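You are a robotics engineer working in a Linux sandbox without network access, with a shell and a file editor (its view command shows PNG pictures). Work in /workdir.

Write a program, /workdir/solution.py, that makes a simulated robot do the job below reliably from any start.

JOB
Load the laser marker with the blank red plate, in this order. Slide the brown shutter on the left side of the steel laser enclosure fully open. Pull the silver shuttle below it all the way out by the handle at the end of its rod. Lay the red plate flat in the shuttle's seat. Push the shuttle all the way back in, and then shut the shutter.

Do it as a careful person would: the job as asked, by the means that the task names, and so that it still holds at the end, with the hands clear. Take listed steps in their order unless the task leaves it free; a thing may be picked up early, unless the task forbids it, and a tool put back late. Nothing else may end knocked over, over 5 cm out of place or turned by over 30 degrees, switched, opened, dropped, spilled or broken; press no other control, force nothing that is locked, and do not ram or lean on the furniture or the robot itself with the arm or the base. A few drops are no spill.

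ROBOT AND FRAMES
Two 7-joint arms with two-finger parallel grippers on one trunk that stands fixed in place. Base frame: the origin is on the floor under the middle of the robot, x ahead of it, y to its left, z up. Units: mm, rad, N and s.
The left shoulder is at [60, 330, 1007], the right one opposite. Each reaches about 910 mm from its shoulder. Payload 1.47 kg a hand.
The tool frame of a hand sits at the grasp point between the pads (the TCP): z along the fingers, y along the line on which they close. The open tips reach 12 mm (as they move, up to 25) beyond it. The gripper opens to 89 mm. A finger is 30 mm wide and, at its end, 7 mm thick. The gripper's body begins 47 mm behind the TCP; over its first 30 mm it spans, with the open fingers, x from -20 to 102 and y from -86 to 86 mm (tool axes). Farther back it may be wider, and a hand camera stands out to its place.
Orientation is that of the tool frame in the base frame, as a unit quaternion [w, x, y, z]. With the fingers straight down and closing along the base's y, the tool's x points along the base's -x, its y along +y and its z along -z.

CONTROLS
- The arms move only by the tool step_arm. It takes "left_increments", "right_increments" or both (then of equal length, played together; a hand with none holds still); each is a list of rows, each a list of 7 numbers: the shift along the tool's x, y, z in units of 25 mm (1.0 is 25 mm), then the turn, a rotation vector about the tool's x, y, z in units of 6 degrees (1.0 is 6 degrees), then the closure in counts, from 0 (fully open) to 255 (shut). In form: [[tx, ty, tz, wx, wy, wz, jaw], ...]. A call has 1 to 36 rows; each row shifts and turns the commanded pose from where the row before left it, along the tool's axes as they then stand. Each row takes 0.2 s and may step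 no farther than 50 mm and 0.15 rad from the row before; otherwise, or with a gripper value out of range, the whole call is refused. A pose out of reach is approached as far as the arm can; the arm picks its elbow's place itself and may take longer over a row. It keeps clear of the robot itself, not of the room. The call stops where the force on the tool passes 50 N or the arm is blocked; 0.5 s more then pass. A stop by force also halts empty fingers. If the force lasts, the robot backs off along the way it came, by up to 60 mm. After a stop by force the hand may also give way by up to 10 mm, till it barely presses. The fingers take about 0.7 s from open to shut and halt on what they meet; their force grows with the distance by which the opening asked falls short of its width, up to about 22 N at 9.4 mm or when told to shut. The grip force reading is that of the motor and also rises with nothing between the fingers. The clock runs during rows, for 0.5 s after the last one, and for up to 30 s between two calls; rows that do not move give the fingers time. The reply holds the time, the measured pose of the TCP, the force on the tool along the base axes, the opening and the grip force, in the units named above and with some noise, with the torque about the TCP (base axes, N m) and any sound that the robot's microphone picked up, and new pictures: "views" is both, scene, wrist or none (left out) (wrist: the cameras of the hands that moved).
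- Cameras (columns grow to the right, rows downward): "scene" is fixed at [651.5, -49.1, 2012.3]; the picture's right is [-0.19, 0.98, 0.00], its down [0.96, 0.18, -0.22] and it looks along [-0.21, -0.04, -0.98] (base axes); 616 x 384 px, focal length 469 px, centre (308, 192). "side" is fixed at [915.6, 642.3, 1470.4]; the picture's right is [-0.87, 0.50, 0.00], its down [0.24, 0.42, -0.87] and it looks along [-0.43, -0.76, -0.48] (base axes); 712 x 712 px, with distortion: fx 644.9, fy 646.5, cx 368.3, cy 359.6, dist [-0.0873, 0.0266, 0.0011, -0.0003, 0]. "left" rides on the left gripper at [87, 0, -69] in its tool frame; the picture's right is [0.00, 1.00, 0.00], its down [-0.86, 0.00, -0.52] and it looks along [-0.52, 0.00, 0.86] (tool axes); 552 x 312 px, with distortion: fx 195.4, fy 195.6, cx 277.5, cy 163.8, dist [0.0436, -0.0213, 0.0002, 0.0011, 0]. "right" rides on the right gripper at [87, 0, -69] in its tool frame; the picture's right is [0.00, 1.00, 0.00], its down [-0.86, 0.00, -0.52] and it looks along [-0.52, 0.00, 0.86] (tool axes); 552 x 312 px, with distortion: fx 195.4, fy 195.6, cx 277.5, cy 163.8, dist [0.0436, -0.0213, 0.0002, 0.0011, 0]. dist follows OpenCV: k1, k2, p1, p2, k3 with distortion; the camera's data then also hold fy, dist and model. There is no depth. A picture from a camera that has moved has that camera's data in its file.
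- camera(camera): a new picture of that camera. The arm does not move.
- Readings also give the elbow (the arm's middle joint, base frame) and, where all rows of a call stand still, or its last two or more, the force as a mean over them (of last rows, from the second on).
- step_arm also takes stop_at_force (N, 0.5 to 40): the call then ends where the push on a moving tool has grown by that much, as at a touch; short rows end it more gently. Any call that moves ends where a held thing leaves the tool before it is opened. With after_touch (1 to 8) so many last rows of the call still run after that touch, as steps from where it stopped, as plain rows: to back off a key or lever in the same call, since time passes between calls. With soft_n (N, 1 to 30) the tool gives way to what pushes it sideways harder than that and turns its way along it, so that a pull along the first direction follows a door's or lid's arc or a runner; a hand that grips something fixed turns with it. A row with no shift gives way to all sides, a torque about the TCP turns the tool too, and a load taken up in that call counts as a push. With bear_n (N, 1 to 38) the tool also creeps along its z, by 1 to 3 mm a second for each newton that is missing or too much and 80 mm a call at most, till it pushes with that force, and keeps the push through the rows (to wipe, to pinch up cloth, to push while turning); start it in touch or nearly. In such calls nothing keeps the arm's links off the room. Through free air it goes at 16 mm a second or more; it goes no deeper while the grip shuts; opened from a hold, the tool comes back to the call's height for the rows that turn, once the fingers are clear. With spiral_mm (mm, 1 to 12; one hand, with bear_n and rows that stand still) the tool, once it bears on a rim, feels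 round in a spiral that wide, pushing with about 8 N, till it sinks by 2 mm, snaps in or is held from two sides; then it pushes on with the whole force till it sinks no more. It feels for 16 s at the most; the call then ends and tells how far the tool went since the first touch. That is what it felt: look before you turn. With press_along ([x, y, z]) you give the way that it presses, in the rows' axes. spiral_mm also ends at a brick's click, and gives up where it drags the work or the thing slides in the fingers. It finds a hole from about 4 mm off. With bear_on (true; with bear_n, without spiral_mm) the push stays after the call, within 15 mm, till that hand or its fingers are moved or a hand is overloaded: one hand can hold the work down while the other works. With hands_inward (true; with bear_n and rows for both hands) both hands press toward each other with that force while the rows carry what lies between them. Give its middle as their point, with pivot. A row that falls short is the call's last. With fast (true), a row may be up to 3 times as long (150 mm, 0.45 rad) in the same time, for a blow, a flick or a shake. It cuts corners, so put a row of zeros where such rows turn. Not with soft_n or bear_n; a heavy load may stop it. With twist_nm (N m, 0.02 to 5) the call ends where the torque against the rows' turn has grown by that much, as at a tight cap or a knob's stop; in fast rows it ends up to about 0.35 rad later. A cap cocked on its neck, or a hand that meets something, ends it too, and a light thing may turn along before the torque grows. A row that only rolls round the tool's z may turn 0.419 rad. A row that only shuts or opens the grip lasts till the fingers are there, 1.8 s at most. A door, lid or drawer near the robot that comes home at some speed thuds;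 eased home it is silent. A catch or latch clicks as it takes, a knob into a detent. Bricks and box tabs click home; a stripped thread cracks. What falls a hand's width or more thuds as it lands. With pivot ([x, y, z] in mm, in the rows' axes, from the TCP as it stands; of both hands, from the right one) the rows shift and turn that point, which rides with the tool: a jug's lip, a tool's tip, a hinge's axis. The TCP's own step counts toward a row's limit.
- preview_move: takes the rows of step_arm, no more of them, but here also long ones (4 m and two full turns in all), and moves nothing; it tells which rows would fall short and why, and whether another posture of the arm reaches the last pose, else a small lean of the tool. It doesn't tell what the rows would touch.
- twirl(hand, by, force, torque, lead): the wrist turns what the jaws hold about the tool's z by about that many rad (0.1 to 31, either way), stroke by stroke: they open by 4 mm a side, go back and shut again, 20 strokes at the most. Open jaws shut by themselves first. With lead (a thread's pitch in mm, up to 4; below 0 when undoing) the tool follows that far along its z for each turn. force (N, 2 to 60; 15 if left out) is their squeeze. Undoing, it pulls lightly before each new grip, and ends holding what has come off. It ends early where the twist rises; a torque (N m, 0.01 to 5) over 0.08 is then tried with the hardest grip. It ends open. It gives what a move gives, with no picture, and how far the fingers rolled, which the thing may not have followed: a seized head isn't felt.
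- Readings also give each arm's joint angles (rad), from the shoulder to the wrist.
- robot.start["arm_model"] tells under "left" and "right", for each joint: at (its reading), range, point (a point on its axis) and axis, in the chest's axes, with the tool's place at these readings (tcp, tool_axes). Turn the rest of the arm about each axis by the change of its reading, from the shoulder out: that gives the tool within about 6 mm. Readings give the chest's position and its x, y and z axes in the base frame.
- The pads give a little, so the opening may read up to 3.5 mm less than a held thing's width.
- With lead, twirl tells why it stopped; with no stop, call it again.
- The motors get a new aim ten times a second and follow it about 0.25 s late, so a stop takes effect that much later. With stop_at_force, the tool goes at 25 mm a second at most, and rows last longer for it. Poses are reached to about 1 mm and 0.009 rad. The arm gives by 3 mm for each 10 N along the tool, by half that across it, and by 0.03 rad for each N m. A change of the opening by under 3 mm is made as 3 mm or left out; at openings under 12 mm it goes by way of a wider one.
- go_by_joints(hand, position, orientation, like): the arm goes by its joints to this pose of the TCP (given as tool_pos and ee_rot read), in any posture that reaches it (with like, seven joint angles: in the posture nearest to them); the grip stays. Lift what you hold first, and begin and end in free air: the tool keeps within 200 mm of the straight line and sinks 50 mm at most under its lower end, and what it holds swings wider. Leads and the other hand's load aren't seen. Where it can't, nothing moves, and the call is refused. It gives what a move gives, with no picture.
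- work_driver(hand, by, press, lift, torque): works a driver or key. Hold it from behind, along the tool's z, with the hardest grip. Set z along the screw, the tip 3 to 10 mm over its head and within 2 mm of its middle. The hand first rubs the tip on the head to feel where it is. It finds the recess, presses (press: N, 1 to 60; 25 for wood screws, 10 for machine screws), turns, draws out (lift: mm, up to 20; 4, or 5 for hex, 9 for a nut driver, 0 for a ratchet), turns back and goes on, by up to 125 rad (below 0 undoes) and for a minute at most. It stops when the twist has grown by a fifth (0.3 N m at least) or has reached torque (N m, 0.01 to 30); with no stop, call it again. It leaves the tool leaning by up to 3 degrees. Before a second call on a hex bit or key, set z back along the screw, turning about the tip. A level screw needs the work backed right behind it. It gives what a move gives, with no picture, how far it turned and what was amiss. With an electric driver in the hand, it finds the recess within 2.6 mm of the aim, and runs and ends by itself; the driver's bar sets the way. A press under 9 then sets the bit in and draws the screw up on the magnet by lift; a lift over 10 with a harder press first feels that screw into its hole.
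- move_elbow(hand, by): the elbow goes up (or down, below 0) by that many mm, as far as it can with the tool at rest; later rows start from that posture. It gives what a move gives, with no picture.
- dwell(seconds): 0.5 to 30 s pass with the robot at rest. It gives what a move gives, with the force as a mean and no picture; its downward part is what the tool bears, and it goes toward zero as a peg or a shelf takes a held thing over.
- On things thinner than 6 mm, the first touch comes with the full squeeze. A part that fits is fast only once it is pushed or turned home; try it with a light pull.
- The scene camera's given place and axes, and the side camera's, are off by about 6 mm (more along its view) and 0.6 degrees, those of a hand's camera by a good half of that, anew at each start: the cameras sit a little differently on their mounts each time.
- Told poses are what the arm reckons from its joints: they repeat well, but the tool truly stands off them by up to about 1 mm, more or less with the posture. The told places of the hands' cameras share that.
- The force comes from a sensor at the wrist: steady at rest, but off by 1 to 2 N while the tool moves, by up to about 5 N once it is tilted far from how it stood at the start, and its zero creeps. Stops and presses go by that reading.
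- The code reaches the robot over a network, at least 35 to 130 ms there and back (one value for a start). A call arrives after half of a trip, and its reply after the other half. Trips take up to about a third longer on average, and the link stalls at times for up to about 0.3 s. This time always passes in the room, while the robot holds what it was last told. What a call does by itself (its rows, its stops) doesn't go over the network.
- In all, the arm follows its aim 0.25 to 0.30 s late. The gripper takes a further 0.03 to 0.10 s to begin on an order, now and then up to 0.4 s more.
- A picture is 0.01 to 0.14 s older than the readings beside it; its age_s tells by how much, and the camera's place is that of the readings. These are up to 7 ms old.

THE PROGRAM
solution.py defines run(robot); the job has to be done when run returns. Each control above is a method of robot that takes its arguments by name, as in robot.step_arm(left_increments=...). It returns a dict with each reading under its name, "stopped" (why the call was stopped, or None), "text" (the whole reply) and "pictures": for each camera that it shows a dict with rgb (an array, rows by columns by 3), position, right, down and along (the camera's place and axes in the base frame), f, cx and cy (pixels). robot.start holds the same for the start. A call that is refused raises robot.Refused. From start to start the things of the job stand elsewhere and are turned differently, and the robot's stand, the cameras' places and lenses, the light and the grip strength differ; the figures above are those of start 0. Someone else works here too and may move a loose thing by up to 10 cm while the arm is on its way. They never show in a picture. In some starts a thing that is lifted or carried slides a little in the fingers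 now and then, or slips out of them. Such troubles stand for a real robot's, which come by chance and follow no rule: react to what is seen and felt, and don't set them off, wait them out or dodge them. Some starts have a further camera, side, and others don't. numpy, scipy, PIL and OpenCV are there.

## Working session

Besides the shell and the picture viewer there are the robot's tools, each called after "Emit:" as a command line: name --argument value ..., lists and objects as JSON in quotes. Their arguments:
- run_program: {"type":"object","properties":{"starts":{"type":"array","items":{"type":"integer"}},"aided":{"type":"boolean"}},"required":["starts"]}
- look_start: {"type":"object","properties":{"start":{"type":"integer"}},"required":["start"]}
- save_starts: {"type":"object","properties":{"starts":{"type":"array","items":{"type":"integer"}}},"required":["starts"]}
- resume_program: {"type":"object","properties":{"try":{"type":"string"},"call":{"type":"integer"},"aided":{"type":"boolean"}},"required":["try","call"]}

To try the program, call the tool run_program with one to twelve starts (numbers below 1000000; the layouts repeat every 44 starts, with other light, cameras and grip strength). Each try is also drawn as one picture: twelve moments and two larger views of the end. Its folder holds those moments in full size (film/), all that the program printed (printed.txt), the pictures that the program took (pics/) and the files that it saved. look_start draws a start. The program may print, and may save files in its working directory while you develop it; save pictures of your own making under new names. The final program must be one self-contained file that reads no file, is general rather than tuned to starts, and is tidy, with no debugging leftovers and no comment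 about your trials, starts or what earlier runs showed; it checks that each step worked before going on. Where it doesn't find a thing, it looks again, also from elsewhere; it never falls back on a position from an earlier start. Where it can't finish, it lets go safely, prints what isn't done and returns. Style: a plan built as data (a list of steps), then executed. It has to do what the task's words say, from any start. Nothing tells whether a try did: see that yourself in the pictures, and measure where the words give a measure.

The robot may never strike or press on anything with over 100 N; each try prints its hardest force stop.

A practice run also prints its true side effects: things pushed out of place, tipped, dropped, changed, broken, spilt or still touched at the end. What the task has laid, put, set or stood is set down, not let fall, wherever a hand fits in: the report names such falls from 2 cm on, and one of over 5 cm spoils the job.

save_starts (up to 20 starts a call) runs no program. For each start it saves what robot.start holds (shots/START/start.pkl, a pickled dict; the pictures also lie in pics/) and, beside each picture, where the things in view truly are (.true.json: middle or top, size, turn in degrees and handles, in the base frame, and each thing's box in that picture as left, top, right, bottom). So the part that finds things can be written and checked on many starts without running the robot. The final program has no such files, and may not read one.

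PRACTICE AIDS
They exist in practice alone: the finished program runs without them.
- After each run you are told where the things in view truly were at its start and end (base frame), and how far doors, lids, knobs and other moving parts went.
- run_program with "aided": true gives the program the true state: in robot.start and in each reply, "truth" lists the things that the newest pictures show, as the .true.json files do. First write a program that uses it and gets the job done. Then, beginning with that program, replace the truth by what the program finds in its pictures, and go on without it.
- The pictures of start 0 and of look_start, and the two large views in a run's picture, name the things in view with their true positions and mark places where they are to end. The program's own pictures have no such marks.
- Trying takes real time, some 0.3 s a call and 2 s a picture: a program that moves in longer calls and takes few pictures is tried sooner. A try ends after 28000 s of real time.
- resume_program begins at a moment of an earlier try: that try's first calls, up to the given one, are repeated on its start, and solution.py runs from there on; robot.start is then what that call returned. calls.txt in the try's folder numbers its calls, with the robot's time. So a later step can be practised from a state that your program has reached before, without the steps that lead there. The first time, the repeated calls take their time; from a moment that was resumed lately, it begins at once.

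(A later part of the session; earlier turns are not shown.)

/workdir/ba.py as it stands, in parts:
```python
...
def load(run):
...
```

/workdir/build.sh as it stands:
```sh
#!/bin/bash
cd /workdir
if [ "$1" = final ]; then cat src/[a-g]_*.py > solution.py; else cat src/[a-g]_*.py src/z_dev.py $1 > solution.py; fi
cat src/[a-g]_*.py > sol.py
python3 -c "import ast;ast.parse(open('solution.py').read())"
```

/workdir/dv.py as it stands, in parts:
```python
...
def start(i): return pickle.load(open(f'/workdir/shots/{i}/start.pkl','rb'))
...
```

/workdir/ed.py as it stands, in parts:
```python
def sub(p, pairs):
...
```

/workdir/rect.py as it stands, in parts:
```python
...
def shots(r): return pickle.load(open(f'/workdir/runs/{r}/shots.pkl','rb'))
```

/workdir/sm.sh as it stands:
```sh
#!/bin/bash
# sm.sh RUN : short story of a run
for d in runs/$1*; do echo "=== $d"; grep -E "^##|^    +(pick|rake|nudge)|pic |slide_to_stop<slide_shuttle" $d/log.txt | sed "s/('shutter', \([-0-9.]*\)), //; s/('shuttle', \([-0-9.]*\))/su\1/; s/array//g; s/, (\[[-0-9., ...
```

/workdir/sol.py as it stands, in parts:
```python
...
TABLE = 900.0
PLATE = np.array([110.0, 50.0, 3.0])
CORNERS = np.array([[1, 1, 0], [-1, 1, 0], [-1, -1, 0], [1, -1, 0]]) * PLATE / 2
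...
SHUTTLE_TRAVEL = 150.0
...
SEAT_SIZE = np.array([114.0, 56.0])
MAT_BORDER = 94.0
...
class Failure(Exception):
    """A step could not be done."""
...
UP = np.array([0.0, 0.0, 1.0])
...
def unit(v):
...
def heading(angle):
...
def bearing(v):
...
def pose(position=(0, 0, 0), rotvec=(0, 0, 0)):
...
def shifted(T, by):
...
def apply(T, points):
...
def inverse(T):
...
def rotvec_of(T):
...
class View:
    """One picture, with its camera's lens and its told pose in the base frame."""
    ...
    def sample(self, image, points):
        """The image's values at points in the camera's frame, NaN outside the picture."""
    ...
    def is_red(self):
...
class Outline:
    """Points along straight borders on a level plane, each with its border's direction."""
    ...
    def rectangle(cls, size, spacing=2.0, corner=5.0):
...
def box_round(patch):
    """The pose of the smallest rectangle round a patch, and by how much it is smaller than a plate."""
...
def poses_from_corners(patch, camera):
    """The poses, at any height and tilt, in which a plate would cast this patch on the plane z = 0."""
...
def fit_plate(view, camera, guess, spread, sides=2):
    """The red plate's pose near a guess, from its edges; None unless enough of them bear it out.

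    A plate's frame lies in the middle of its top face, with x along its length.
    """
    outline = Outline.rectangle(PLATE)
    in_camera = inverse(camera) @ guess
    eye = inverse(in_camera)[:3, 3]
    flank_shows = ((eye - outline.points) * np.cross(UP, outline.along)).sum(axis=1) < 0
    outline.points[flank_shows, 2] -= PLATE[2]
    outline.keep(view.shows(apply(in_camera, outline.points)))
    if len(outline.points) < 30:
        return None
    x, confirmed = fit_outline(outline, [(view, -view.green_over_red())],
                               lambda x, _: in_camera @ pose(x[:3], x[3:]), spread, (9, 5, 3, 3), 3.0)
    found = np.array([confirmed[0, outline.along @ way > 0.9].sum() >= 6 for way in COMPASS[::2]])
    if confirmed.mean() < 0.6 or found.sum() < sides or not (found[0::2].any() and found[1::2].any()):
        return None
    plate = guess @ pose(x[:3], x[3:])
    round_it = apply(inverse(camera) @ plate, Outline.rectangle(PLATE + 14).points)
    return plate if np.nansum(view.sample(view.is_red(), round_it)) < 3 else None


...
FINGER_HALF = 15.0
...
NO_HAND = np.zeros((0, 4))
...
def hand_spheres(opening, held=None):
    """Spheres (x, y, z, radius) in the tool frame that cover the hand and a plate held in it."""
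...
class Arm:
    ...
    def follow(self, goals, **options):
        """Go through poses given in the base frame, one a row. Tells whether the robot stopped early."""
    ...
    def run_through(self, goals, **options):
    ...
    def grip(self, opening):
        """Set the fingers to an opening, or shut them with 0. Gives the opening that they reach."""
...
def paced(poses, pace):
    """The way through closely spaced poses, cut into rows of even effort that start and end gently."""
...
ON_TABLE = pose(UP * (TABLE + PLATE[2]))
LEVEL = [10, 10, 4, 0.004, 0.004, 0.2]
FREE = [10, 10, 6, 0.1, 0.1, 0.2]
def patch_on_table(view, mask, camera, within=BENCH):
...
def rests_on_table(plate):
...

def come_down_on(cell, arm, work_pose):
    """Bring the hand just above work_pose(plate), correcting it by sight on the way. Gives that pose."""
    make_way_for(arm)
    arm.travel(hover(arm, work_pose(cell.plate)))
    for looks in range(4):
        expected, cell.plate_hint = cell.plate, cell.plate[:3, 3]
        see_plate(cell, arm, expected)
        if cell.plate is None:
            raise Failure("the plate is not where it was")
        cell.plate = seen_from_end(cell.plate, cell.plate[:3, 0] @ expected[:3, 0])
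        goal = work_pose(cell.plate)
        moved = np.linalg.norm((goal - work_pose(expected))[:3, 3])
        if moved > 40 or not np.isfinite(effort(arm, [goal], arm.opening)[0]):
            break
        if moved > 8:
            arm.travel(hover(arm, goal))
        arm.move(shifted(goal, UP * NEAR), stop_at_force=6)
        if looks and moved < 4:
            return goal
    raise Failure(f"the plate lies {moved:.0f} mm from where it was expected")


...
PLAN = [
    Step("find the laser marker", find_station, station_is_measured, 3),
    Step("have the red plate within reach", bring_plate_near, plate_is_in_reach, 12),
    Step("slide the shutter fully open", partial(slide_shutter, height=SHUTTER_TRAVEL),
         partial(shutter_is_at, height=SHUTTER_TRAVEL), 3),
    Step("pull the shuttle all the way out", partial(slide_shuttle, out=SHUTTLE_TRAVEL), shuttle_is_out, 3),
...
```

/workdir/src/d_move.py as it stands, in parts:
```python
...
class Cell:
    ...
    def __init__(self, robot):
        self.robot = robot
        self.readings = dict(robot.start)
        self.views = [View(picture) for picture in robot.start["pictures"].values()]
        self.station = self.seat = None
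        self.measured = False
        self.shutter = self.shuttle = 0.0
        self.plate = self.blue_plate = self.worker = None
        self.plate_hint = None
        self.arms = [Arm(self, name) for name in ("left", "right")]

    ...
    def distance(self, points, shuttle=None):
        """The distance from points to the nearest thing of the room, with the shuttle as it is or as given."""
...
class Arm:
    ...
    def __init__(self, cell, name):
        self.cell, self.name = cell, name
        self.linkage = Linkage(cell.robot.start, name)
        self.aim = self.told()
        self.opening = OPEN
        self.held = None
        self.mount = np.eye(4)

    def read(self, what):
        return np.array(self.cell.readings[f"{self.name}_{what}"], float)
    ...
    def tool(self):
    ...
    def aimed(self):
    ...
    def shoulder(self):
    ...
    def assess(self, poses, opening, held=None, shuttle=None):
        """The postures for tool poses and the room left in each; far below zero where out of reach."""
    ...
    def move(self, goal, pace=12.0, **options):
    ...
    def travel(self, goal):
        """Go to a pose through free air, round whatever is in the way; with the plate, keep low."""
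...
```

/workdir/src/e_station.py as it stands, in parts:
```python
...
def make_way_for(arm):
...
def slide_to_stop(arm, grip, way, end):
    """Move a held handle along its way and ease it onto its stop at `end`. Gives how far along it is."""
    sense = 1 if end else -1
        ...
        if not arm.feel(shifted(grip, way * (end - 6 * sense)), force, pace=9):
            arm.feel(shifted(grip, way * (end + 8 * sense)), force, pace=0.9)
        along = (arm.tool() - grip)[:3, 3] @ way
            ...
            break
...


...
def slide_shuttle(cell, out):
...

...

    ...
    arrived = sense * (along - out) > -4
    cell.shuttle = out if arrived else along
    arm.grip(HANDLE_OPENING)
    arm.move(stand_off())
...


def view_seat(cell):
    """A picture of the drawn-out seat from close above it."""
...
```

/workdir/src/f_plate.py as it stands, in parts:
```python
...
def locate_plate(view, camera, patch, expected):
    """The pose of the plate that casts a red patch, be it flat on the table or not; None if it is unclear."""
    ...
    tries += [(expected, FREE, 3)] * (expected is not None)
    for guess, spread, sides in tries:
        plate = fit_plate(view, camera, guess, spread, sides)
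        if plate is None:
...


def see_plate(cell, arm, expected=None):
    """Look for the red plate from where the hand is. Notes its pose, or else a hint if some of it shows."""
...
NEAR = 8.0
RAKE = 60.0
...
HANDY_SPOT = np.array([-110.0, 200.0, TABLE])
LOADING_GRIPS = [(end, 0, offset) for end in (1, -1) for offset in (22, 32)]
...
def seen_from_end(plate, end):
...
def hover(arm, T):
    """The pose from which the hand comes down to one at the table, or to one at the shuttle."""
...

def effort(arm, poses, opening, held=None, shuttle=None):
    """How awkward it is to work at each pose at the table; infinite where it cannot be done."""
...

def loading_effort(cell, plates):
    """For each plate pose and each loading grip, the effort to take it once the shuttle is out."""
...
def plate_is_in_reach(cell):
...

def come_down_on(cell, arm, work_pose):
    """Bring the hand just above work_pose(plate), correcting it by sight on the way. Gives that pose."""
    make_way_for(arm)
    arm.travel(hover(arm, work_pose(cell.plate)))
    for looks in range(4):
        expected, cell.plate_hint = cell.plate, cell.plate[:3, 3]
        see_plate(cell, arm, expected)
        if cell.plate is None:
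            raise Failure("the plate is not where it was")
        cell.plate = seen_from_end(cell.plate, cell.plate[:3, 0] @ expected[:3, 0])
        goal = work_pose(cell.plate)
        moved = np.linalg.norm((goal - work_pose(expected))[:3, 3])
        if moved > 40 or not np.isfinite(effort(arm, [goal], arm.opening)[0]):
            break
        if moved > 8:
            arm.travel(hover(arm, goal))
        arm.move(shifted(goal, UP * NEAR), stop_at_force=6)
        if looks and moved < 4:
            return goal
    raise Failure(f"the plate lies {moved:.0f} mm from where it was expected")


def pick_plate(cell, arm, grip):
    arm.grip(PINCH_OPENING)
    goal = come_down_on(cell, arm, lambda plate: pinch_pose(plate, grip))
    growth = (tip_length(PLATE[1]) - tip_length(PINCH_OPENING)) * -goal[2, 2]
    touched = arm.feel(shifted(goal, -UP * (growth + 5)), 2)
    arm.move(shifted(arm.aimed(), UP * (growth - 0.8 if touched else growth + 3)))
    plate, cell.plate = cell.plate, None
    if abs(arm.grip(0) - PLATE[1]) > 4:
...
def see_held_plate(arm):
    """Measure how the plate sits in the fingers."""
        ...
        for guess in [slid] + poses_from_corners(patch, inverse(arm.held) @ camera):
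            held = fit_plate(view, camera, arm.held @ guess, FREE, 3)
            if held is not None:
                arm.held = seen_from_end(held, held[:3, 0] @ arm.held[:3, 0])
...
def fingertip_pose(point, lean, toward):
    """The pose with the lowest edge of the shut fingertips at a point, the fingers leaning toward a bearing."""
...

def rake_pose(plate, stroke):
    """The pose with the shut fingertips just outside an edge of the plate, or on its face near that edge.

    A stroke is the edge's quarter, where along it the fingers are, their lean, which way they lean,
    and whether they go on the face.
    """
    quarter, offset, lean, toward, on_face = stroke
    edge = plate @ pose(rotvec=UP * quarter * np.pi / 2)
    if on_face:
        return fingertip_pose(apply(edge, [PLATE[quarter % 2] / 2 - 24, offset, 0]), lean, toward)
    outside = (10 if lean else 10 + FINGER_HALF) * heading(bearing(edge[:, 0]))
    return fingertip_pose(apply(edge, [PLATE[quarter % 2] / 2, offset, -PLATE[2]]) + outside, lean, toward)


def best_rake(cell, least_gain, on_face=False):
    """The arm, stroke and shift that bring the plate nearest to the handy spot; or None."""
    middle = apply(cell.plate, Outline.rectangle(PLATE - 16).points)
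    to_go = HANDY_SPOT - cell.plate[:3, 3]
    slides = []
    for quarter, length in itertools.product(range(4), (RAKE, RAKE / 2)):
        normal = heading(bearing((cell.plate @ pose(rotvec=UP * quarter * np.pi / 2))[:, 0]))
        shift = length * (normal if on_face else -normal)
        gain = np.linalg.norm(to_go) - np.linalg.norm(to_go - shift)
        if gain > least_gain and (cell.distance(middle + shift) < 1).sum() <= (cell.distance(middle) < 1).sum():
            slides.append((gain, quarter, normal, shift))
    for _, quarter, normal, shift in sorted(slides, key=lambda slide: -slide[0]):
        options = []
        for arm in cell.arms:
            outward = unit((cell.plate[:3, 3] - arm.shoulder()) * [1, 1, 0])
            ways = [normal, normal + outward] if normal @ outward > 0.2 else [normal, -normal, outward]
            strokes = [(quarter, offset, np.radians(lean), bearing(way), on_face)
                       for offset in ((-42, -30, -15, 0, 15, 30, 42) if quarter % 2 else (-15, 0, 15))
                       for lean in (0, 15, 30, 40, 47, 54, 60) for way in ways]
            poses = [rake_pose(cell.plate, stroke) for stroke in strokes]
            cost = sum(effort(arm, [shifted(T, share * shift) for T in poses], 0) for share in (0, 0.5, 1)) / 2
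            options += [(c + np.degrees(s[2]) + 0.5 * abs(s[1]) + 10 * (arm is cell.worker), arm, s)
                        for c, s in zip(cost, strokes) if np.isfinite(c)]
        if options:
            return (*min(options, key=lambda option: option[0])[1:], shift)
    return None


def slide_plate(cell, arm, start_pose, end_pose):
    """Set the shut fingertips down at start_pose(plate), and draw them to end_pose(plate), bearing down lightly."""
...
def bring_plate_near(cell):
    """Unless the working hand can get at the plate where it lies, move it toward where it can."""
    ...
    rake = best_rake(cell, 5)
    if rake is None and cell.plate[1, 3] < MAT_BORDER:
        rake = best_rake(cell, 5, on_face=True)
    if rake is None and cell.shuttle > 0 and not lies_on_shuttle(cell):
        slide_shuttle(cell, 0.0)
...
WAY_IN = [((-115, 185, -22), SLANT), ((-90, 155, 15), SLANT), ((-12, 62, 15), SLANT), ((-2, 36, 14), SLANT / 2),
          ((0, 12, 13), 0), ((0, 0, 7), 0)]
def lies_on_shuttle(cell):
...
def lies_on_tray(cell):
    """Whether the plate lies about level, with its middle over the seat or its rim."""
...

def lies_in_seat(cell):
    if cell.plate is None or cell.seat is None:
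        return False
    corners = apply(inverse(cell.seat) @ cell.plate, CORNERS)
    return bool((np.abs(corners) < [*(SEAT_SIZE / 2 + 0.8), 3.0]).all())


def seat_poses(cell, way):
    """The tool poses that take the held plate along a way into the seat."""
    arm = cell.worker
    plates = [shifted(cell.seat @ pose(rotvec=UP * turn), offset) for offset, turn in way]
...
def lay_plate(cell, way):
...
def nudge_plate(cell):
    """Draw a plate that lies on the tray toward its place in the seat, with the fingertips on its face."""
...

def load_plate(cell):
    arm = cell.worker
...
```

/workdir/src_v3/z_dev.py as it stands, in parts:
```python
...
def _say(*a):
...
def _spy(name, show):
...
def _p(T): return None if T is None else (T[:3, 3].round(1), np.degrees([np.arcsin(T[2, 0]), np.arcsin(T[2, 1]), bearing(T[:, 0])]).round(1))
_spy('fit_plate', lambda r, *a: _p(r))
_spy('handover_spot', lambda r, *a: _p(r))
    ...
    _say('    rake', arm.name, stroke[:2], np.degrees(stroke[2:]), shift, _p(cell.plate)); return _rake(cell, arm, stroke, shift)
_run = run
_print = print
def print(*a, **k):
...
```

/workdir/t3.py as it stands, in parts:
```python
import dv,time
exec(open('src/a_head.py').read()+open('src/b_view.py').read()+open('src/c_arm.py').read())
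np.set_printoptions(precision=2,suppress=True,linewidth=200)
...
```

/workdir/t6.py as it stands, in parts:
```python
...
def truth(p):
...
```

```bash
cd /workdir && sed -i 's|for d in runs/$1\*;|for d in runs/$1;|' sm.sh; for s in 2 10 15 19 29; do ./sm.sh 024_start$s | head -40; done
```

```text
=== runs/024_start2
## DROP at row 10 of 26 [-66. 97. 971.]
## the plate left the fingers
      truth [su150.0, ([-66.7, 99.5, 906.0], 129.0, 5)
 pick right (1, 0, 32) (([-65.2, 98.4, 903. ]), ([ 0. , 0. , 129.1]))
## the right arm's elbow or wrist would touch the station
      truth [su150.0, ([-101.1, 171.4, 901.0], 90.0, 0)
 pick right (1, 0, 22) (([-100.7, 170.7, 903. ]), ([ 0. , 0. , 90.1]))
      truth [su150.0, ([1.0, -28.1, 955.0], 90.0, 0)
=== runs/024_start10
## DROP at row 14 of 25 [-37. 63. 970.]
## the plate left the fingers
      truth [su149.9, ([-44.4, 56.5, 937.0], -64.0, 41)]
 pick right (1, 0, 32) (([-44.9, 57.6, 937.8]), ([ 42.1, 1. , -64.5]))
## the plate lies 5 mm from where it was expected
 pick right (1, -20, 0) (([-45.5, 57.2, 934.3]), ([ 40.7, 5.3, -64.5]))
      truth [su150.0, ([-97.7, 209.4, 901.0], -60.0, 0)
 pick right (-1, 0, 22) (([-98.7, 209.2, 903. ]), ([ 0. , 0. , -60.1]))
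## the plate left the fingers
      truth [su150.0, ([-102.7, 207.4, 901.0], -60.0, 0)
 pick right (1, 0, 22) (([-102.1, 206.8, 903. ]), ([ 0. , 0. , 119.8]))
## the plate left the fingers
      truth [su150.0, ([-107.7, 205.4, 901.0], -61.0, 0)
 pick right (1, 0, 22) (([-107.5, 204.9, 903. ]), ([ 0. , 0. , 119.5]))
      truth [su150.0
=== runs/024_start15
## DROP at row 11 of 25 [-57. 87. 972.]
## the plate left the fingers
      truth [su150.0, ([-60.0, 86.4, 906.0], -79.0, 10)
 rake right (0, 15) [ 0. -79.19 57.3 ] [-11.26 58.93 0. ] (([-58. , 85.3, 903. ]), ([ 0. , 0. , 100.8]))
      truth [su150.0, ([-60.0, 88.4, 903.0], -80.0, 3)
 rake right (0, 15) [ 0. -79.84 57.3 ] [-10.58 59.06 0. ] (([-61.9, 88.1, 903. ]), ([ 0. , 0. , 100.2]))
      truth [su150.0, ([-60.0, 89.4, 903.0], -80.0, 3)
 rake right (0, 15) [ 0. -79.89 57.3 ] [-10.53 59.07 0. ] (([-62.1, 89.7, 903. ]), ([ 0. , 0. , 100.1]))
      truth [su150.0, ([-60.0, 90.4, 903.0], -80.0, 3)
 rake right (0, 15) [ 0. -79.91 57.3 ] [-10.52 59.07 0. ] (([-62.3, 91.2, 903. ]), ([ 0. , 0. , 100.1]))
      truth [su150.0, ([-61.0, 92.4, 903.0], -80.0, 3)
 rake right (0, 15) [ 0. -79.9 57.3] [-10.52 59.07 0. ] (([-62.6, 92.6, 903. ]), ([ 0. , 0. , 100.1]))
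      truth [su150.0, ([-61.0, 93.4, 903.0], -80.0, 3)
230.3 r feel<slide_to_stop<slide_shuttle 16 [ -0. 7.5 984.9] q [ 0.25 0.46 -0.27 1.39 0. 1.3 -1.57] F [-3.5 1.1 0.7] w 21.8 room 1/55 
234.1 r feel<slide_to_stop<slide_shuttle 16 [ -0. 1.9 984.7] q [ 0.24 0.46 -0.27 1.39 0. 1.3 -1.58] F [-6.1 9.9 1.2] w 21.8 room 0/50 ['heard: click']
 pick right (-1, 0, -18) (([-62.7, 94.2, 903. ]), ([ 0. , 0. , 100.1]))
      truth [su-0.0, ([-61.0, 93.4, 903.0], -80.0, 3)
      truth [su-0.0, ([-98.1, 170.4, 901.0], -60.0, 0)
290.1 r feel<slide_to_stop<slide_shuttle 16 [ -0.4 146.3 984.8] q [ 0.4 0.55 -0.2 1.25 -0.02 1.38 -1.33] F [-1.2 -0.6 0.9] w 21.8 room 49/157 
293.9 r feel<slide_to_stop<slide_shuttle 16 [ -0.2 151.7 984.7] q [ 0.41 0.56 -0.19 1.23 -0.02 1.39 -1.32] F [ -3.1 -10.8 1.1] w 21.8 room 53/160 ['he
 pick right (-1, 0, 22) (([-99.4, 169.3, 903. ]), ([ 0., 0., -60.]))
      truth [su150.0, ([-98.1, 170.4, 901.0], -60.0, 0)
      truth [su150.0, ([1.0, -30.6, 955.0], -90.0, 0)
=== runs/024_start19
## DROP at row 18 of 26 [-14. 39. 972.]
## the plate left the fingers
      truth [su150.0, ([-45.9, 52.1, 939.0], -51.0, 45)]
 pick right (-1, 0, 22) (([-44.5, 52.5, 938.5]), ([ 44.7, 2.8, -50.9]))
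      truth [su150.0, ([-45.9, 52.1, 939.0], -51.0, 45)
      truth [su150.0, ([0.7, -28.6, 955.0], -89.0, 0)]
=== runs/024_start29
## DROP at row 12 of 26 [-53. 83. 972.]
## the plate left the fingers
      truth [su149.9, ([-73.0, 85.5, 903.0], 111.0, 3)
 pick right (-1, 0, 0) (([-72.1, 85. , 903. ]), ([ 0. , 0. , 110.6]))
      truth [su149.9, ([-139.2, 169.3, 901.0], 120.0, 0)
 pick right (-1, 0, 22) (([-139.7, 169.2, 903. ]), ([ 0. , 0. , -60.3]))
      truth [su150.0, ([0.4, -29.2, 955.0], 90.0, 0)
```

```bash
cd /workdir && cat t6.py; cat ed.py; cat vs.py
```

```text
# offline see_plate test on logged shots
import sys,pickle,glob,time
from sol import *
np.set_printoptions(precision=1,suppress=True,linewidth=200)
def prep(p):
    view=View(p); S=inverse(p['station']); camera=S@view.pose@p['mount']
    w=p.get('width') or (0 if 'rake' in p['tag'] else 88.8 if 'examine' in p['tag'] else 50 if 'held' in p['tag'] else 66)
    sp=hand_spheres(w); sp=sp[sp[:,0]<20]
    view.screens=np.c_[apply(inverse(camera)@S@p['tool'],sp[:,:3]),sp[:,3]+2]
    return view,camera
def truth(p):
    for t in p['truth'] or []:
        if t['name']=='blank plate': return inverse(p['station'])@pose(np.add(t['centre'],[0,0,2]),UP*np.radians(t['yaw']))
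def overlay(p,T=None):
    view,camera=prep(p); im=p['rgb'].copy()
    v,u=np.mgrid[0:312:3,0:552:3]; d=np.stack([(u-view.centre[0])/view.focal[0],(v-view.centre[1])/view.focal[1],u*0+1.],-1).reshape(-1,3)*300
    at=view.pixels(d)[~view.shows(d)].astype(int)
    for a in at: cv2.circle(im,tuple(map(int,a)),0,(255,255,0),-1)
    return im
if __name__=='__main__':
  for run in sys.argv[1:]:
    for f in sorted(glob.glob(f'runs/{run}*/shots.pkl')):
        sh=pickle.load(open(f,'rb'))
        for i,p in enumerate(sh):
            if not p['tag'].startswith('see_plate'): continue
            view,camera=prep(p); T=truth(p); t=time.time()
            patch=patch_on_table(view,view.is_red(),camera); out=[]
            for exp in (None,T):
                r=None if patch is None else locate_plate(view,camera,patch,exp)
                out.append(None if r is None else '%s %.1f tilt %.1f'%((r-T)[:3,3],(np.degrees(bearing(r[:,0])-bearing(T[:,0]))+90)%180-90,np.degrees(np.arccos(min(r[2,2],1)))))
            print(f[5:17],i,p['cam'],p['tag'][10:36],out,'%.1fs'%(time.time()-t))
def sub(p, pairs):
    s=open('/workdir/src/'+p).read()
    for a,b in pairs:
        if isinstance(a,tuple):
            i=s.index(a[0]); j=s.index(a[1],i) if a[1] else len(s); s=s[:i]+b+s[j:]; continue
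        assert s.count(a)==1, (p, a, s.count(a))
        s=s.replace(a,b)
    open('/workdir/src/'+p,'w').write(s)
import sys,pickle,numpy as np,cv2
from PIL import Image
run=sys.argv[1]; k=float(sys.argv[2]); n=int(sys.argv[3]); ids=[int(a) for a in sys.argv[4:]]
import glob
sh=pickle.load(open(glob.glob(f'/workdir/runs/{run}*/shots.pkl')[0],'rb'))
if not ids: ids=range(len(sh))
ims=[]
for i in ids:
    im=cv2.resize(sh[i]['rgb'],None,fx=k,fy=k,interpolation=cv2.INTER_CUBIC); cv2.putText(im,f"{i} {sh[i].get('tag','')}",(5,20),0,0.6,(255,0,255),2); ims.append(im)
H=max(i.shape[0] for i in ims);W=max(i.shape[1] for i in ims)
ims=[np.pad(i,((0,H-i.shape[0]),(0,W-i.shape[1]),(0,0))) for i in ims]
while len(ims)%n: ims.append(ims[0]*0)
Image.fromarray(np.vstack([np.hstack(ims[k:k+n]) for k in range(0,len(ims),n)])).save('/workdir/v/a.png')
```

```bash
cd /workdir && python3 - <<'EOF'
from ed import sub
sub('b_view.py', [('''    """The red plate's pose near a guess, from its edges; None unless enough of them bear it out.
''','''    """The red plate's pose near a guess, and the share of its edges that bear it out; None, 0 if too few do.
'''),
("""    if len(outline.points) < 30:
        return None
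""","""    if len(outline.points) < 30:
        return None, 0
"""),
("""found[1::2].any()):
        return None
""","""found[1::2].any()):
        return None, 0
"""),
("""    return plate if np.nansum(view.sample(view.is_red(), round_it)) < 3 else None
""","""    return (plate, confirmed.mean()) if np.nansum(view.sample(view.is_red(), round_it)) < 3 else (None, 0)
""")])
EOF
./build.sh; cat > t17.py <<'EOF'
import sys,pickle,glob
from sol import *
from t6 import truth
np.set_printoptions(precision=1,suppress=True,linewidth=200)
def prep(p):
    view=View(p); S=inverse(p['station']); camera=S@view.pose@p['mount']
    hand=hand_spheres(p['width']); hand=hand[hand[:,0]<20]
    handle=[(0,p['shuttle']-2,z) for z in (975,988)]
    view.screens=np.c_[apply(inverse(camera),np.vstack([apply(S@p['tool'],hand[:,:3]),handle])),np.r_[hand[:,3]+2,19,19]]
    return view,camera
def job(f):
    out=[]
    sh=pickle.load(open(f,'rb'))
    for i,p in enumerate(sh):
        if not p['tag'].startswith('see_plate') or not p['truth']: continue
        T=truth(p); tilt=[t.get('tilt') for t in p['truth'] if t['name']=='blank plate']
        if T is None: continue
        view,camera=prep(p); patch=patch_on_table(view,view.is_red(),camera)
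        if patch is None: continue
        expected=p['plate'] if 'come_down' in p['tag'] else None
        box, lacking = box_round(patch)
        slack = [(-gap / 2, gap / 2) if gap > 8 else (0,) for gap in lacking]
        guesses = [ON_TABLE @ box @ pose([x, y, 0]) for x, y in itertools.product(*slack)]
        tries = [(guess, LEVEL, 2) for guess in [expected] * (expected is not None) + guesses if rests_on_table(guess)]
        tries += [(ON_TABLE @ G, FREE, 4) for G in poses_from_corners(patch, inverse(ON_TABLE) @ camera)]
        tries += [(expected, FREE, 3)] * (expected is not None)
        res=[]
        for g,s,n in tries:
            P,share=fit_plate(view,camera,g,s,n)
            if P is not None: res.append('%s%d %.2f e%.0f z%+.0f t%.0f'%('L' if s is LEVEL else 'F',n,share,np.linalg.norm((P-T)[:2,3]),(P-T)[2,3],np.degrees(np.arccos(min(P[2,2],1)))))
        out.append((f[5:16],i,tilt[0],T[2,3],res))
    return out
if __name__=='__main__':
    from multiprocessing import Pool
    fs=[f for run in sys.argv[1:] for f in sorted(glob.glob(f'runs/{run}*/shots.pkl'))]
    with Pool(2) as pl: R=[r for o in pl.map(job,fs) for r in o]
    pickle.dump(R,open('t17.pkl','wb'))
    for r in R:
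        if r[2]: print(r[0],r[1],'tilt',r[2],' | '.join(r[4]))
EOF
OMP_NUM_THREADS=1 python3 t17.py 020 024 015 014 | awk '{k=$1" "$4; if(c[k]++<5) print}' | cut -c1-200
```

```text
024_start10 11 tilt 41 F4 0.99 e1 z-2 t44 | F4 0.97 e1 z-1 t42
024_start10 12 tilt 41 F4 0.97 e1 z-5 t41 | F3 0.99 e1 z-4 t41
024_start10 13 tilt 41 F4 1.00 e2 z-5 t41 | F3 1.00 e2 z-5 t41
024_start10 14 tilt 41 F4 1.00 e2 z-3 t42 | F3 1.00 e2 z-3 t42
024_start13 11 tilt 13 L2 0.94 e2 z-4 t0 | F4 1.00 e2 z-4 t12
024_start13 12 tilt 13 L2 0.84 e4 z-3 t0 | L2 0.85 e4 z-3 t0 | F4 1.00 e2 z-2 t12 | F3 1.00 e2 z-2 t12
024_start13 13 tilt 13 F4 1.00 e2 z-2 t13 | F3 1.00 e2 z-2 t12
024_start13 14 tilt 13 L2 0.79 e2 z-0 t0 | F4 0.99 e2 z-1 t13 | F3 0.99 e2 z-1 t13
024_start13 15 tilt 13 F4 1.00 e2 z-2 t12 | F3 1.00 e2 z-2 t12
024_start15 11 tilt 10 L2 0.90 e3 z+4 t0 | F4 1.00 e1 z-2 t11
024_start15 12 tilt 10 L2 0.90 e1 z+2 t0 | L2 0.93 e1 z+2 t0 | F4 1.00 e2 z-1 t10 | F3 1.00 e2 z-1 t10
024_start15 13 tilt 10 L2 0.97 e0 z+1 t0 | L2 0.97 e0 z+1 t0 | F4 1.00 e2 z-2 t13 | F3 0.97 e1 z+0 t2
024_start15 14 tilt 3 L2 1.00 e2 z-1 t0
024_start15 15 tilt 3 L2 0.96 e2 z-0 t0 | L2 0.96 e2 z-0 t0 | F4 1.00 e2 z-2 t3 | F3 1.00 e2 z-2 t3
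024_start15 16 tilt 3 L2 1.00 e2 z-0 t0 | L2 1.00 e2 z-0 t0 | F3 1.00 e2 z-1 t1
024_start15 17 tilt 3 L2 1.00 e2 z-0 t0
024_start15 18 tilt 3 L2 0.97 e2 z-0 t0 | L2 0.97 e2 z-0 t0 | F4 1.00 e2 z-1 t3 | F3 1.00 e2 z-1 t3
024_start19 11 tilt 45 F4 1.00 e1 z-3 t45
024_start19 12 tilt 45 F3 0.99 e1 z-1 t44
024_start19 13 tilt 45 F3 1.00 e1 z-0 t44
024_start2/ 11 tilt 5 L2 0.87 e1 z-0 t0 | F4 1.00 e1 z-2 t5
024_start2/ 12 tilt 5 F4 1.00 e1 z-2 t4 | F3 1.00 e0 z-1 t4
024_start2/ 13 tilt 5 F4 1.00 e1 z-1 t5 | F3 1.00 e1 z-1 t5
024_start20 11 tilt 2 F4 1.00 e1 z-1 t2
024_start20 12 tilt 2 F3 1.00 e1 z-1 t1
024_start20 13 tilt 2 F3 1.00 e1 z-1 t1
024_start29 11 tilt 3 L2 1.00 e0 z-1 t0 | F4 1.00 e1 z-2 t3
024_start29 12 tilt 3 L2 0.97 e1 z-1 t0 | L2 0.97 e1 z-1 t0 | F4 0.97 e2 z-2 t3 | F3 0.97 e2 z-2 t3
024_start29 13 tilt 3 L2 0.90 e2 z-1 t0 | L2 0.90 e2 z-1 t0 | F3 0.92 e2 z-1 t3
024_start7/ 14 tilt 49 F4 1.00 e0 z-2 t48
024_start7/ 15 tilt 49 F4 0.97 e1 z-5 t48 | F3 1.00 e1 z-4 t49
024_start7/ 16 tilt 49 F4 1.00 e1 z-4 t49 | F3 1.00 e1 z-4 t49
024_start7/ 17 tilt 48 F4 1.00 e13 z-23 t47
024_start7/ 18 tilt 48 F4 1.00 e1 z-5 t48
024_start7/ 19 tilt 48 F4 0.99 e1 z-0 t50
024_start7/ 20 tilt 48 F4 0.99 e1 z-5 t48 | F3 1.00 e1 z-4 t48
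024_start7/ 21 tilt 48 F4 1.00 e1 z-5 t48 | F3 1.00 e1 z-4 t48
024_start7/ 22 tilt 46 F4 1.00 e10 z-19 t45
024_start7/ 23 tilt 46 F4 1.00 e0 z-4 t46
024_start7/ 24 tilt 46 F4 0.95 e1 z-5 t46 | F3 0.97 e1 z-4 t46
024_start7/ 25 tilt 46 F4 1.00 e1 z-4 t46 | F3 1.00 e1 z-4 t46
024_start7/ 26 tilt 43 F4 0.99 e13 z-24 t42
024_start7/ 27 tilt 43 F4 1.00 e2 z-9 t43
024_start7/ 28 tilt 43 F4 1.00 e1 z-1 t46 | F4 0.92 e3 z-0 t49
024_start7/ 29 tilt 43 F4 1.00 e1 z-4 t43 | F3 1.00 e1 z-4 t44
024_start7/ 30 tilt 43 F4 0.98 e2 z-5 t44 | F3 1.00 e2 z-5 t44
024_start7/ 51 tilt 1 F3 1.00 e1 z-0 t1
024_start7/ 52 tilt 1 F3 1.00 e1 z-0 t1
024_start7/ 53 tilt 1 F3 1.00 e1 z+0 t1
024_start7/ 54 tilt 1 F3 1.00 e1 z-0 t1
024_start7/ 55 tilt 1 F3 1.00 e1 z-0 t2
015_start10 15 tilt 2 F4 1.00 e2 z-2 t3
015_start10 16 tilt 2 F3 1.00 e2 z-3 t3
015_start10 17 tilt 2 F3 1.00 e2 z-2 t2
015_start13 11 tilt 24 F4 0.94 e1 z-1 t24 | F4 1.00 e1 z-1 t22
015_start13 12 tilt 24 F4 1.00 e1 z-2 t24 | F4 0.88 e1 z-2 t32 | F3 1.00 e1 z-2 t23
015_start13 13 tilt 24 F4 1.00 e2 z-5 t25 | F3 1.00 e2 z-5 t25
015_start13 14 tilt 24 F4 0.84 e1 z-3 t28 | F3 0.84 e1 z-3 t28
015_start2/ 11 tilt 4 F4 1.00 e0 z+0 t2
015_start2/ 12 tilt 4 L2 0.97 e3 z-4 t0 | L2 0.97 e3 z-4 t0 | F4 1.00 e3 z-4 t4 | F4 1.00 e3 z-4 t5 | F3 1.00 e3 z-4 t4
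015_start2/ 13 tilt 4 L2 0.96 e2 z-3 t0 | L2 0.96 e2 z-3 t0 | F4 1.00 e2 z-3 t4 | F3 1.00 e2 z-3 t4
015_start20 13 tilt 2 F4 1.00 e5 z+2 t1
015_start20 14 tilt 2 F4 1.00 e1 z-1 t2 | F3 1.00 e1 z-1 t2
015_start20 15 tilt 2 F4 1.00 e1 z-1 t2 | F3 1.00 e1 z-1 t2
015_start20 16 tilt 2 F4 1.00 e5 z+2 t1
015_start20 17 tilt 2 F4 1.00 e1 z-1 t2 | F3 1.00 e1 z-1 t2
015_start20 40 tilt 1 F4 1.00 e5 z+2 t2 | F4 0.88 e6 z-1 t44
015_start20 41 tilt 1 F4 1.00 e1 z-1 t2 | F3 1.00 e1 z-1 t2
015_start20 42 tilt 1 F4 1.00 e1 z-1 t2 | F3 1.00 e1 z-1 t2
015_start20 43 tilt 1 F4 1.00 e5 z+2 t1
015_start20 44 tilt 1 F4 1.00 e2 z-1 t2 | F3 1.00 e2 z-1 t2
015_start21 14 tilt 16 L2 0.86 e4 z-9 t0
015_start21 15 tilt 16 L2 0.92 e5 z-6 t0 | L2 0.90 e6 z-7 t0
015_start21 17 tilt 16 L2 0.93 e2 z-10 t0 | F4 1.00 e2 z-7 t15 | F4 0.92 e2 z-11 t17
015_start21 18 tilt 16 L2 0.95 e5 z-5 t0 | L2 0.95 e5 z-6 t0
015_start21 20 tilt 16 L2 0.94 e2 z-10 t0 | F4 1.00 e1 z-6 t15 | F4 0.93 e2 z-11 t16
015_start7/ 18 tilt 2 F4 1.00 e1 z-4 t5 | F4 0.79 e2 z-11 t22
015_start7/ 19 tilt 2 F3 1.00 e1 z-2 t4
015_start7/ 20 tilt 2 F3 1.00 e1 z-2 t2
015_start7/ 21 tilt 2 F4 1.00 e1 z+5 t3
015_start7/ 22 tilt 2 F3 1.00 e1 z-2 t3
```

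```bash
cd /workdir && python3 - <<'EOF'
import pickle,numpy as np
R=pickle.load(open('t17.pkl','rb'))
flat=[r for r in R if not r[2] and r[3]<906]
print(len(flat))
b=[]
for r in flat:
    L=[float(s.split()[1]) for s in r[4] if s[0]=='L']; F=[float(s.split()[1]) for s in r[4] if s[0]=='F']
    b.append((max(L,default=0),max(F,default=0)))
    if max(L,default=0)<0.9 or max(F,default=0)-max(L,default=0)>0.04: print(r[0],r[1],' | '.join(r[4]))
EOF
```

```text
238
```

```bash
cd /workdir && python3 - <<'EOF'
from ed import sub
sub('f_plate.py', [
(("    for guess, spread, sides in tries:\n", "def see_plate"), '''    fits = []
    for guess, spread, sides in tries:
        plate, share = fit_plate(view, camera, guess, spread, sides)
        if plate is not None and apply(plate, CORNERS)[:, 2].min() > TABLE - 10:
            fits.append((share + 0.04 * (spread is LEVEL), plate))
    if not fits:
        return None
    plate = max(fits, key=lambda fit: fit[0])[1]
    sight = camera[:3, 2] / camera[2, 2]
    if rests_on_table(plate):
        return pose(plate[:3, 3] + sight * (ON_TABLE - plate)[2, 3], UP * bearing(plate[:, 0]))
    return shifted(plate, sight * max(TABLE + 1 - apply(plate, CORNERS)[:, 2].min(), 0))


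'''),
(("def effort(arm", "def loading_effort"), '''def effort(arm, poses, opening, shuttle=None):
    """How awkward it is to work at each pose; infinite where it cannot be done, or was tried too often."""
    poses = np.array(poses)
    touching = (poses[:, 2, 3] < TABLE + 40) | (opening == 0)
    q, room = arm.assess([shifted(T, UP * NEAR * lift) for T, lift in zip(poses, touching)], opening, None, shuttle)
    tries = sum((np.abs((poses - T)[:, :3] * [40, 40, 40, 1]).max(axis=(1, 2)) < 7 for T in arm.tried), 0)
    cost = (40 * np.maximum(0.9 - q[:, 3], 0) + 30 * np.maximum(np.abs(q[:, 6]) - 2.4, 0)
            + 8 * np.abs(q[:, 4]) + 10 * tries + np.where((room > 4) & (tries < 2), 0, np.inf))
    fit = np.flatnonzero(np.isfinite(cost))
    if len(fit):
        cost[fit] += np.maximum(40 - arm.room(q[fit], NO_HAND, shuttle), 0)
        room = arm.assess([hover(arm, T) for T in poses[fit]], opening, None, shuttle)[1]
        cost[fit] += np.where(room > 10, np.maximum(30 - room, 0), np.inf)
    return cost


'''),
(("def come_down_on", "def pick_plate"), '''def come_down_on(cell, arm, work_pose):
    """Bring the hand just above work_pose(plate), correcting it by sight on the way. Gives that pose."""
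    goal = work_pose(cell.plate)
    arm.tried.append(goal)
    cell.shuttle_jogged |= cell.plate[1, 3] < MAT_BORDER + PLATE[1]
    make_way_for(arm)
    arm.travel(hover(arm, goal))
    for looks in range(4):
        expected, cell.plate_hint = cell.plate, cell.plate[:3, 3]
        see_plate(cell, arm, expected)
        if cell.plate is None:
            raise Failure("the plate is not where it was")
        cell.plate = seen_from_end(cell.plate, cell.plate[:3, 0] @ expected[:3, 0])
        goal, before = work_pose(cell.plate), goal
        moved = np.linalg.norm((goal - before)[:3, 3])
        if moved > 40 or arm.assess([shifted(goal, UP * NEAR)], arm.opening)[1][0] < 3:
            break
        if moved > 8:
            arm.travel(hover(arm, goal))
        arm.move(shifted(goal, UP * NEAR), stop_at_force=6)
        if looks and moved < 2 + 2 * looks:
            return goal
    raise Failure(f"the plate lies {moved:.0f} mm from where it was expected")


'''),
("""    arm.move(shifted(arm.aimed(), UP * (growth - 0.8 if touched else growth + 3)))
""", """    if (arm.tool() - goal)[2, 3] > 2:
        raise Failure("a finger landed on something")
    arm.move(shifted(arm.aimed(), UP * (growth - 0.8 if touched else growth + 3)))
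"""),
("""            held = fit_plate(view, camera, arm.held @ guess, FREE, 3)
""", """            held = fit_plate(view, camera, arm.held @ guess, FREE, 3)[0]
"""),
(("def rake_pose", "def slide_plate"), '''def rake_pose(plate, stroke):
    """The pose with the shut fingertips just outside an edge of the plate.

    A stroke is the edge's quarter, where along it the fingers are, their lean, and which way they lean.
    """
    quarter, offset, lean, toward = stroke
    edge = plate @ pose(rotvec=UP * quarter * np.pi / 2)
    outside = (10 if lean else 10 + FINGER_HALF) * heading(bearing(edge[:, 0]))
    return fingertip_pose(apply(edge, [PLATE[quarter % 2] / 2, offset, -PLATE[2]]) + outside, lean, toward)


def best_rake(cell, least_gain):
    """The arm, stroke and shift that bring the plate nearest to the handy spot; or None."""
    middle = apply(cell.plate, Outline.rectangle(PLATE - 16).points)
    to_go = HANDY_SPOT - cell.plate[:3, 3]
    slides = []
    for quarter, length in itertools.product(range(4), (RAKE, RAKE / 2)):
        normal = heading(bearing((cell.plate @ pose(rotvec=UP * quarter * np.pi / 2))[:, 0]))
        shift = -length * normal
        gain = np.linalg.norm(to_go) - np.linalg.norm(to_go - shift)
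        if gain > least_gain and (cell.distance(middle + shift) < 1).sum() <= (cell.distance(middle) < 1).sum():
            slides.append((gain, quarter, normal, shift))
    for _, quarter, normal, shift in sorted(slides, key=lambda slide: -slide[0]):
        options = []
        for arm in cell.arms:
            outward = unit((cell.plate[:3, 3] - arm.shoulder()) * [1, 1, 0])
            ways = [normal, normal + outward] if normal @ outward > 0.2 else [normal, -normal, outward]
            strokes = [(quarter, offset, np.radians(lean), bearing(way))
                       for offset in ((-42, -30, -15, 0, 15, 30, 42) if quarter % 2 else (-15, 0, 15))
                       for lean in (0, 15, 30, 40, 47, 54, 60) for way in ways]
            poses = [rake_pose(cell.plate, stroke) for stroke in strokes]
            cost = sum(effort(arm, [shifted(T, share * shift) for T in poses], 0) for share in (0, 0.5, 1)) / 2
            options += [(c + np.degrees(s[2]) + 0.5 * abs(s[1]) + 10 * (arm is cell.worker), arm, s)
                        for c, s in zip(cost, strokes) if np.isfinite(c)]
        if options:
            return (*min(options, key=lambda option: option[0])[1:], shift)
    return None


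'''),
("""    if rake is None and cell.plate[1, 3] < MAT_BORDER:
        rake = best_rake(cell, 5, on_face=True)
""", ""),
(("def lies_in_seat", "def seat_poses"), '''def lies_in_seat(cell):
    """A plate that rides on the seat's rim both juts out over it and stands higher."""
    if cell.plate is None or cell.seat is None:
        return False
    corners = apply(inverse(cell.seat) @ cell.plate, CORNERS)
    jut, height = (np.abs(corners[:, :2]) - SEAT_SIZE / 2).max(), corners[:, 2].max()
    return bool(jut < 0.8 and jut + height < 1.2 and height > -3)


'''),
(("def load_plate", None), '''def see_plate_in_seat(cell):
    view, camera = view_seat(cell)
    patch = patch_on_table(view, view.is_red(), camera)
    cell.plate = fit_plate(view, camera, cell.seat, FREE, 3)[0]
    if cell.plate is None and patch is not None:
        cell.plate = locate_plate(view, camera, patch, None)


def load_plate(cell):
    bring_plate_near(cell)
    if cell.plate is None or not (lies_on_tray(cell) or plate_is_in_reach(cell)):
        return
    if cell.shuttle != SHUTTLE_TRAVEL or cell.shuttle_jogged:
        slide_shuttle(cell, SHUTTLE_TRAVEL)
    if lies_on_tray(cell):
        nudge_plate(cell)
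    else:
        way = WAY_IN[-2:] if lies_on_shuttle(cell) else WAY_IN
        pick_plate(cell, cell.worker, LOADING_GRIPS[np.argmin(loading_effort(cell, [cell.plate])[0])])
        lay_plate(cell, way)
    see_plate_in_seat(cell)
'''),
])
sub('d_move.py', [("        self.shutter = self.shuttle = 0.0\n", "        self.shutter = self.shuttle = 0.0\n        self.shuttle_jogged = False\n"),
("        self.mount = np.eye(4)\n", "        self.mount = np.eye(4)\n        self.tried = []\n")])
sub('e_station.py', [("end + 8 * sense", "end + 20 * sense"),
("    cell.shuttle = out if arrived else along\n", "    cell.shuttle, cell.shuttle_jogged = out if arrived else along, False\n")])
sub('z_dev.py', [("_spy('fit_plate', lambda r, *a: _p(r))", "_spy('fit_plate', lambda r, *a: (_p(r[0]), round(r[1], 2)) if r[1] else None)"),
("_run = run\n", "_nudge = nudge_plate\ndef nudge_plate(cell):\n    _say('    nudge', _p(cell.plate)); return _nudge(cell)\n_run = run\n")])
EOF
grep -n "effort(" src/*.py; grep -n "held" src/d_move.py | head -30
```

```text
src/f_plate.py:154:def effort(arm, poses, opening, shuttle=None):
src/f_plate.py:170:def loading_effort(cell, plates):
src/f_plate.py:173:    cost = effort(cell.worker, poses, PINCH_OPENING, shuttle=SHUTTLE_TRAVEL)
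src/f_plate.py:179:    return cell.plate is not None and np.isfinite(loading_effort(cell, [cell.plate]).min())
src/f_plate.py:186:        cost = effort(arm, [pinch_pose(cell.plate, grip) for grip in RELAY_GRIPS], PINCH_OPENING)
src/f_plate.py:206:    cost = effort(arm, [spot @ over_spot for spot in spots], PINCH_OPENING)
src/f_plate.py:210:    cost += 2 * np.minimum(loading_effort(cell, spots).min(axis=1), 500)
src/f_plate.py:348:            cost = sum(effort(arm, [shifted(T, share * shift) for T in poses], 0) for share in (0, 0.5, 1)) / 2
src/f_plate.py:387:        if spot is not None and np.isfinite(loading_effort(cell, [spot]).min()):
src/f_plate.py:488:        pick_plate(cell, cell.worker, LOADING_GRIPS[np.argmin(loading_effort(cell, [cell.plate])[0])])
41:        return next((arm for arm in self.arms if arm.held is not None), None)
64:        self.held = None
103:        hand = hand_spheres(self.read("width"), self.held)
113:    def assess(self, poses, opening, held=None, shuttle=None):
118:            room[reached] = self.room(q[reached], hand_spheres(opening, held), shuttle)
138:        if self.held is not None and self.read("width") < PLATE[1] - 10:
139:            self.cell.plate, self.cell.plate_hint = None, (self.tool() @ self.held)[:3, 3] * [1, 1, 0] + UP * TABLE
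140:            self.held = None
167:            self.held = None
247:            last = max(np.argmax(amiss), 1) if amiss.any() and self.held is None else len(postures) - 1
248:            self.run_through(paced([self.aim, *poses[1:last + 1]], TRAVEL_PACE if self.held is None else CARRY_PACE))
249:            if self.held is None and abs(stray[last]) > 0.2:
262:        ways = high if self.held is None else low
```

```bash
cd /workdir && cat > x3.py <<'EOF'

# ======== experiment: let the plate go on the way in, at one place after another
_lay = lay_plate
_rows = []
_since = [0]
_load = load_plate
def load_plate(cell):
    _since[0] += 1
    if _since[0] > 14:
        raise SystemExit('STUCK')
    return _load(cell)
PLAN[4] = PLAN[4]._replace(action=load_plate, tries=70)
def lay_plate(cell, way):
    seed = int(np.asarray(cell.robot.start['pictures']['scene']['rgb']).astype(np.int64).sum())
    if not _rows:
        _rows.append(np.random.default_rng(seed).uniform(9, 12))
    if len(way) < 3 or _rows[-1] > 24:
        return _lay(cell, way)
    arm = cell.worker
    arm.travel(seat_poses(cell, way)[0])
    see_held_plate(arm)
    goals = paced([arm.aim, *cell.station @ seat_poses(cell, way)[:-1]], 10)
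    k = min(_rows[-1], len(goals) - 1.01)
    step = inverse(goals[int(k)]) @ goals[int(k) + 1]
    arm.run_through(goals[:int(k) + 1] + [goals[int(k)] @ pose(step[:3, 3] * (k % 1), rotvec_of(step) * (k % 1))])
    _rows.append(k + 3)
    held = arm.held
    print('DROP at row %.1f' % k, (arm.tool() @ held)[:3, 3].round(0), 'after', _since[0])
    _since[0] = 0
    arm.grip(62)
    arm.held = held
    arm.opening = 0
    arm.follow([arm.aim] * 2)
_run0 = _run
def _run(robot):
    try: _run0(robot)
    except SystemExit: print('STUCK')
EOF
./build.sh; OMP_NUM_THREADS=1 python3 t4.py 1 6 28 27 2>&1 | cut -c1-200; ./build.sh x3.py
```

```text
1 57 swings 2 link room 16  1s lean 0 [0 0 0 0 0 0] [31 30  8  9 10  4]
6 92 swings 16 link room 13  4s ('rake', 'left', (1, 30), 54, [-60.0, 2.0]) ('rake', 'left', (1, 0), 47, [-60.0, 2.0]) ('rake', 'left', (1, 0), 30, [-60.0, 2.0]) ('left', (1, 50, 0), [-100.0, 210.0], 
28 67 swings 11 link room 14  3s ('right', (-1, 40, -18), [-100.0, 210.0], -30) lean 14 [0 0 2 4 6 6] [32 30  9  8  7  1]
27 57 swings 5 link room 30  2s lean -0 [0 0 0 0 0 0] [31 30  8  9  9  3]
```

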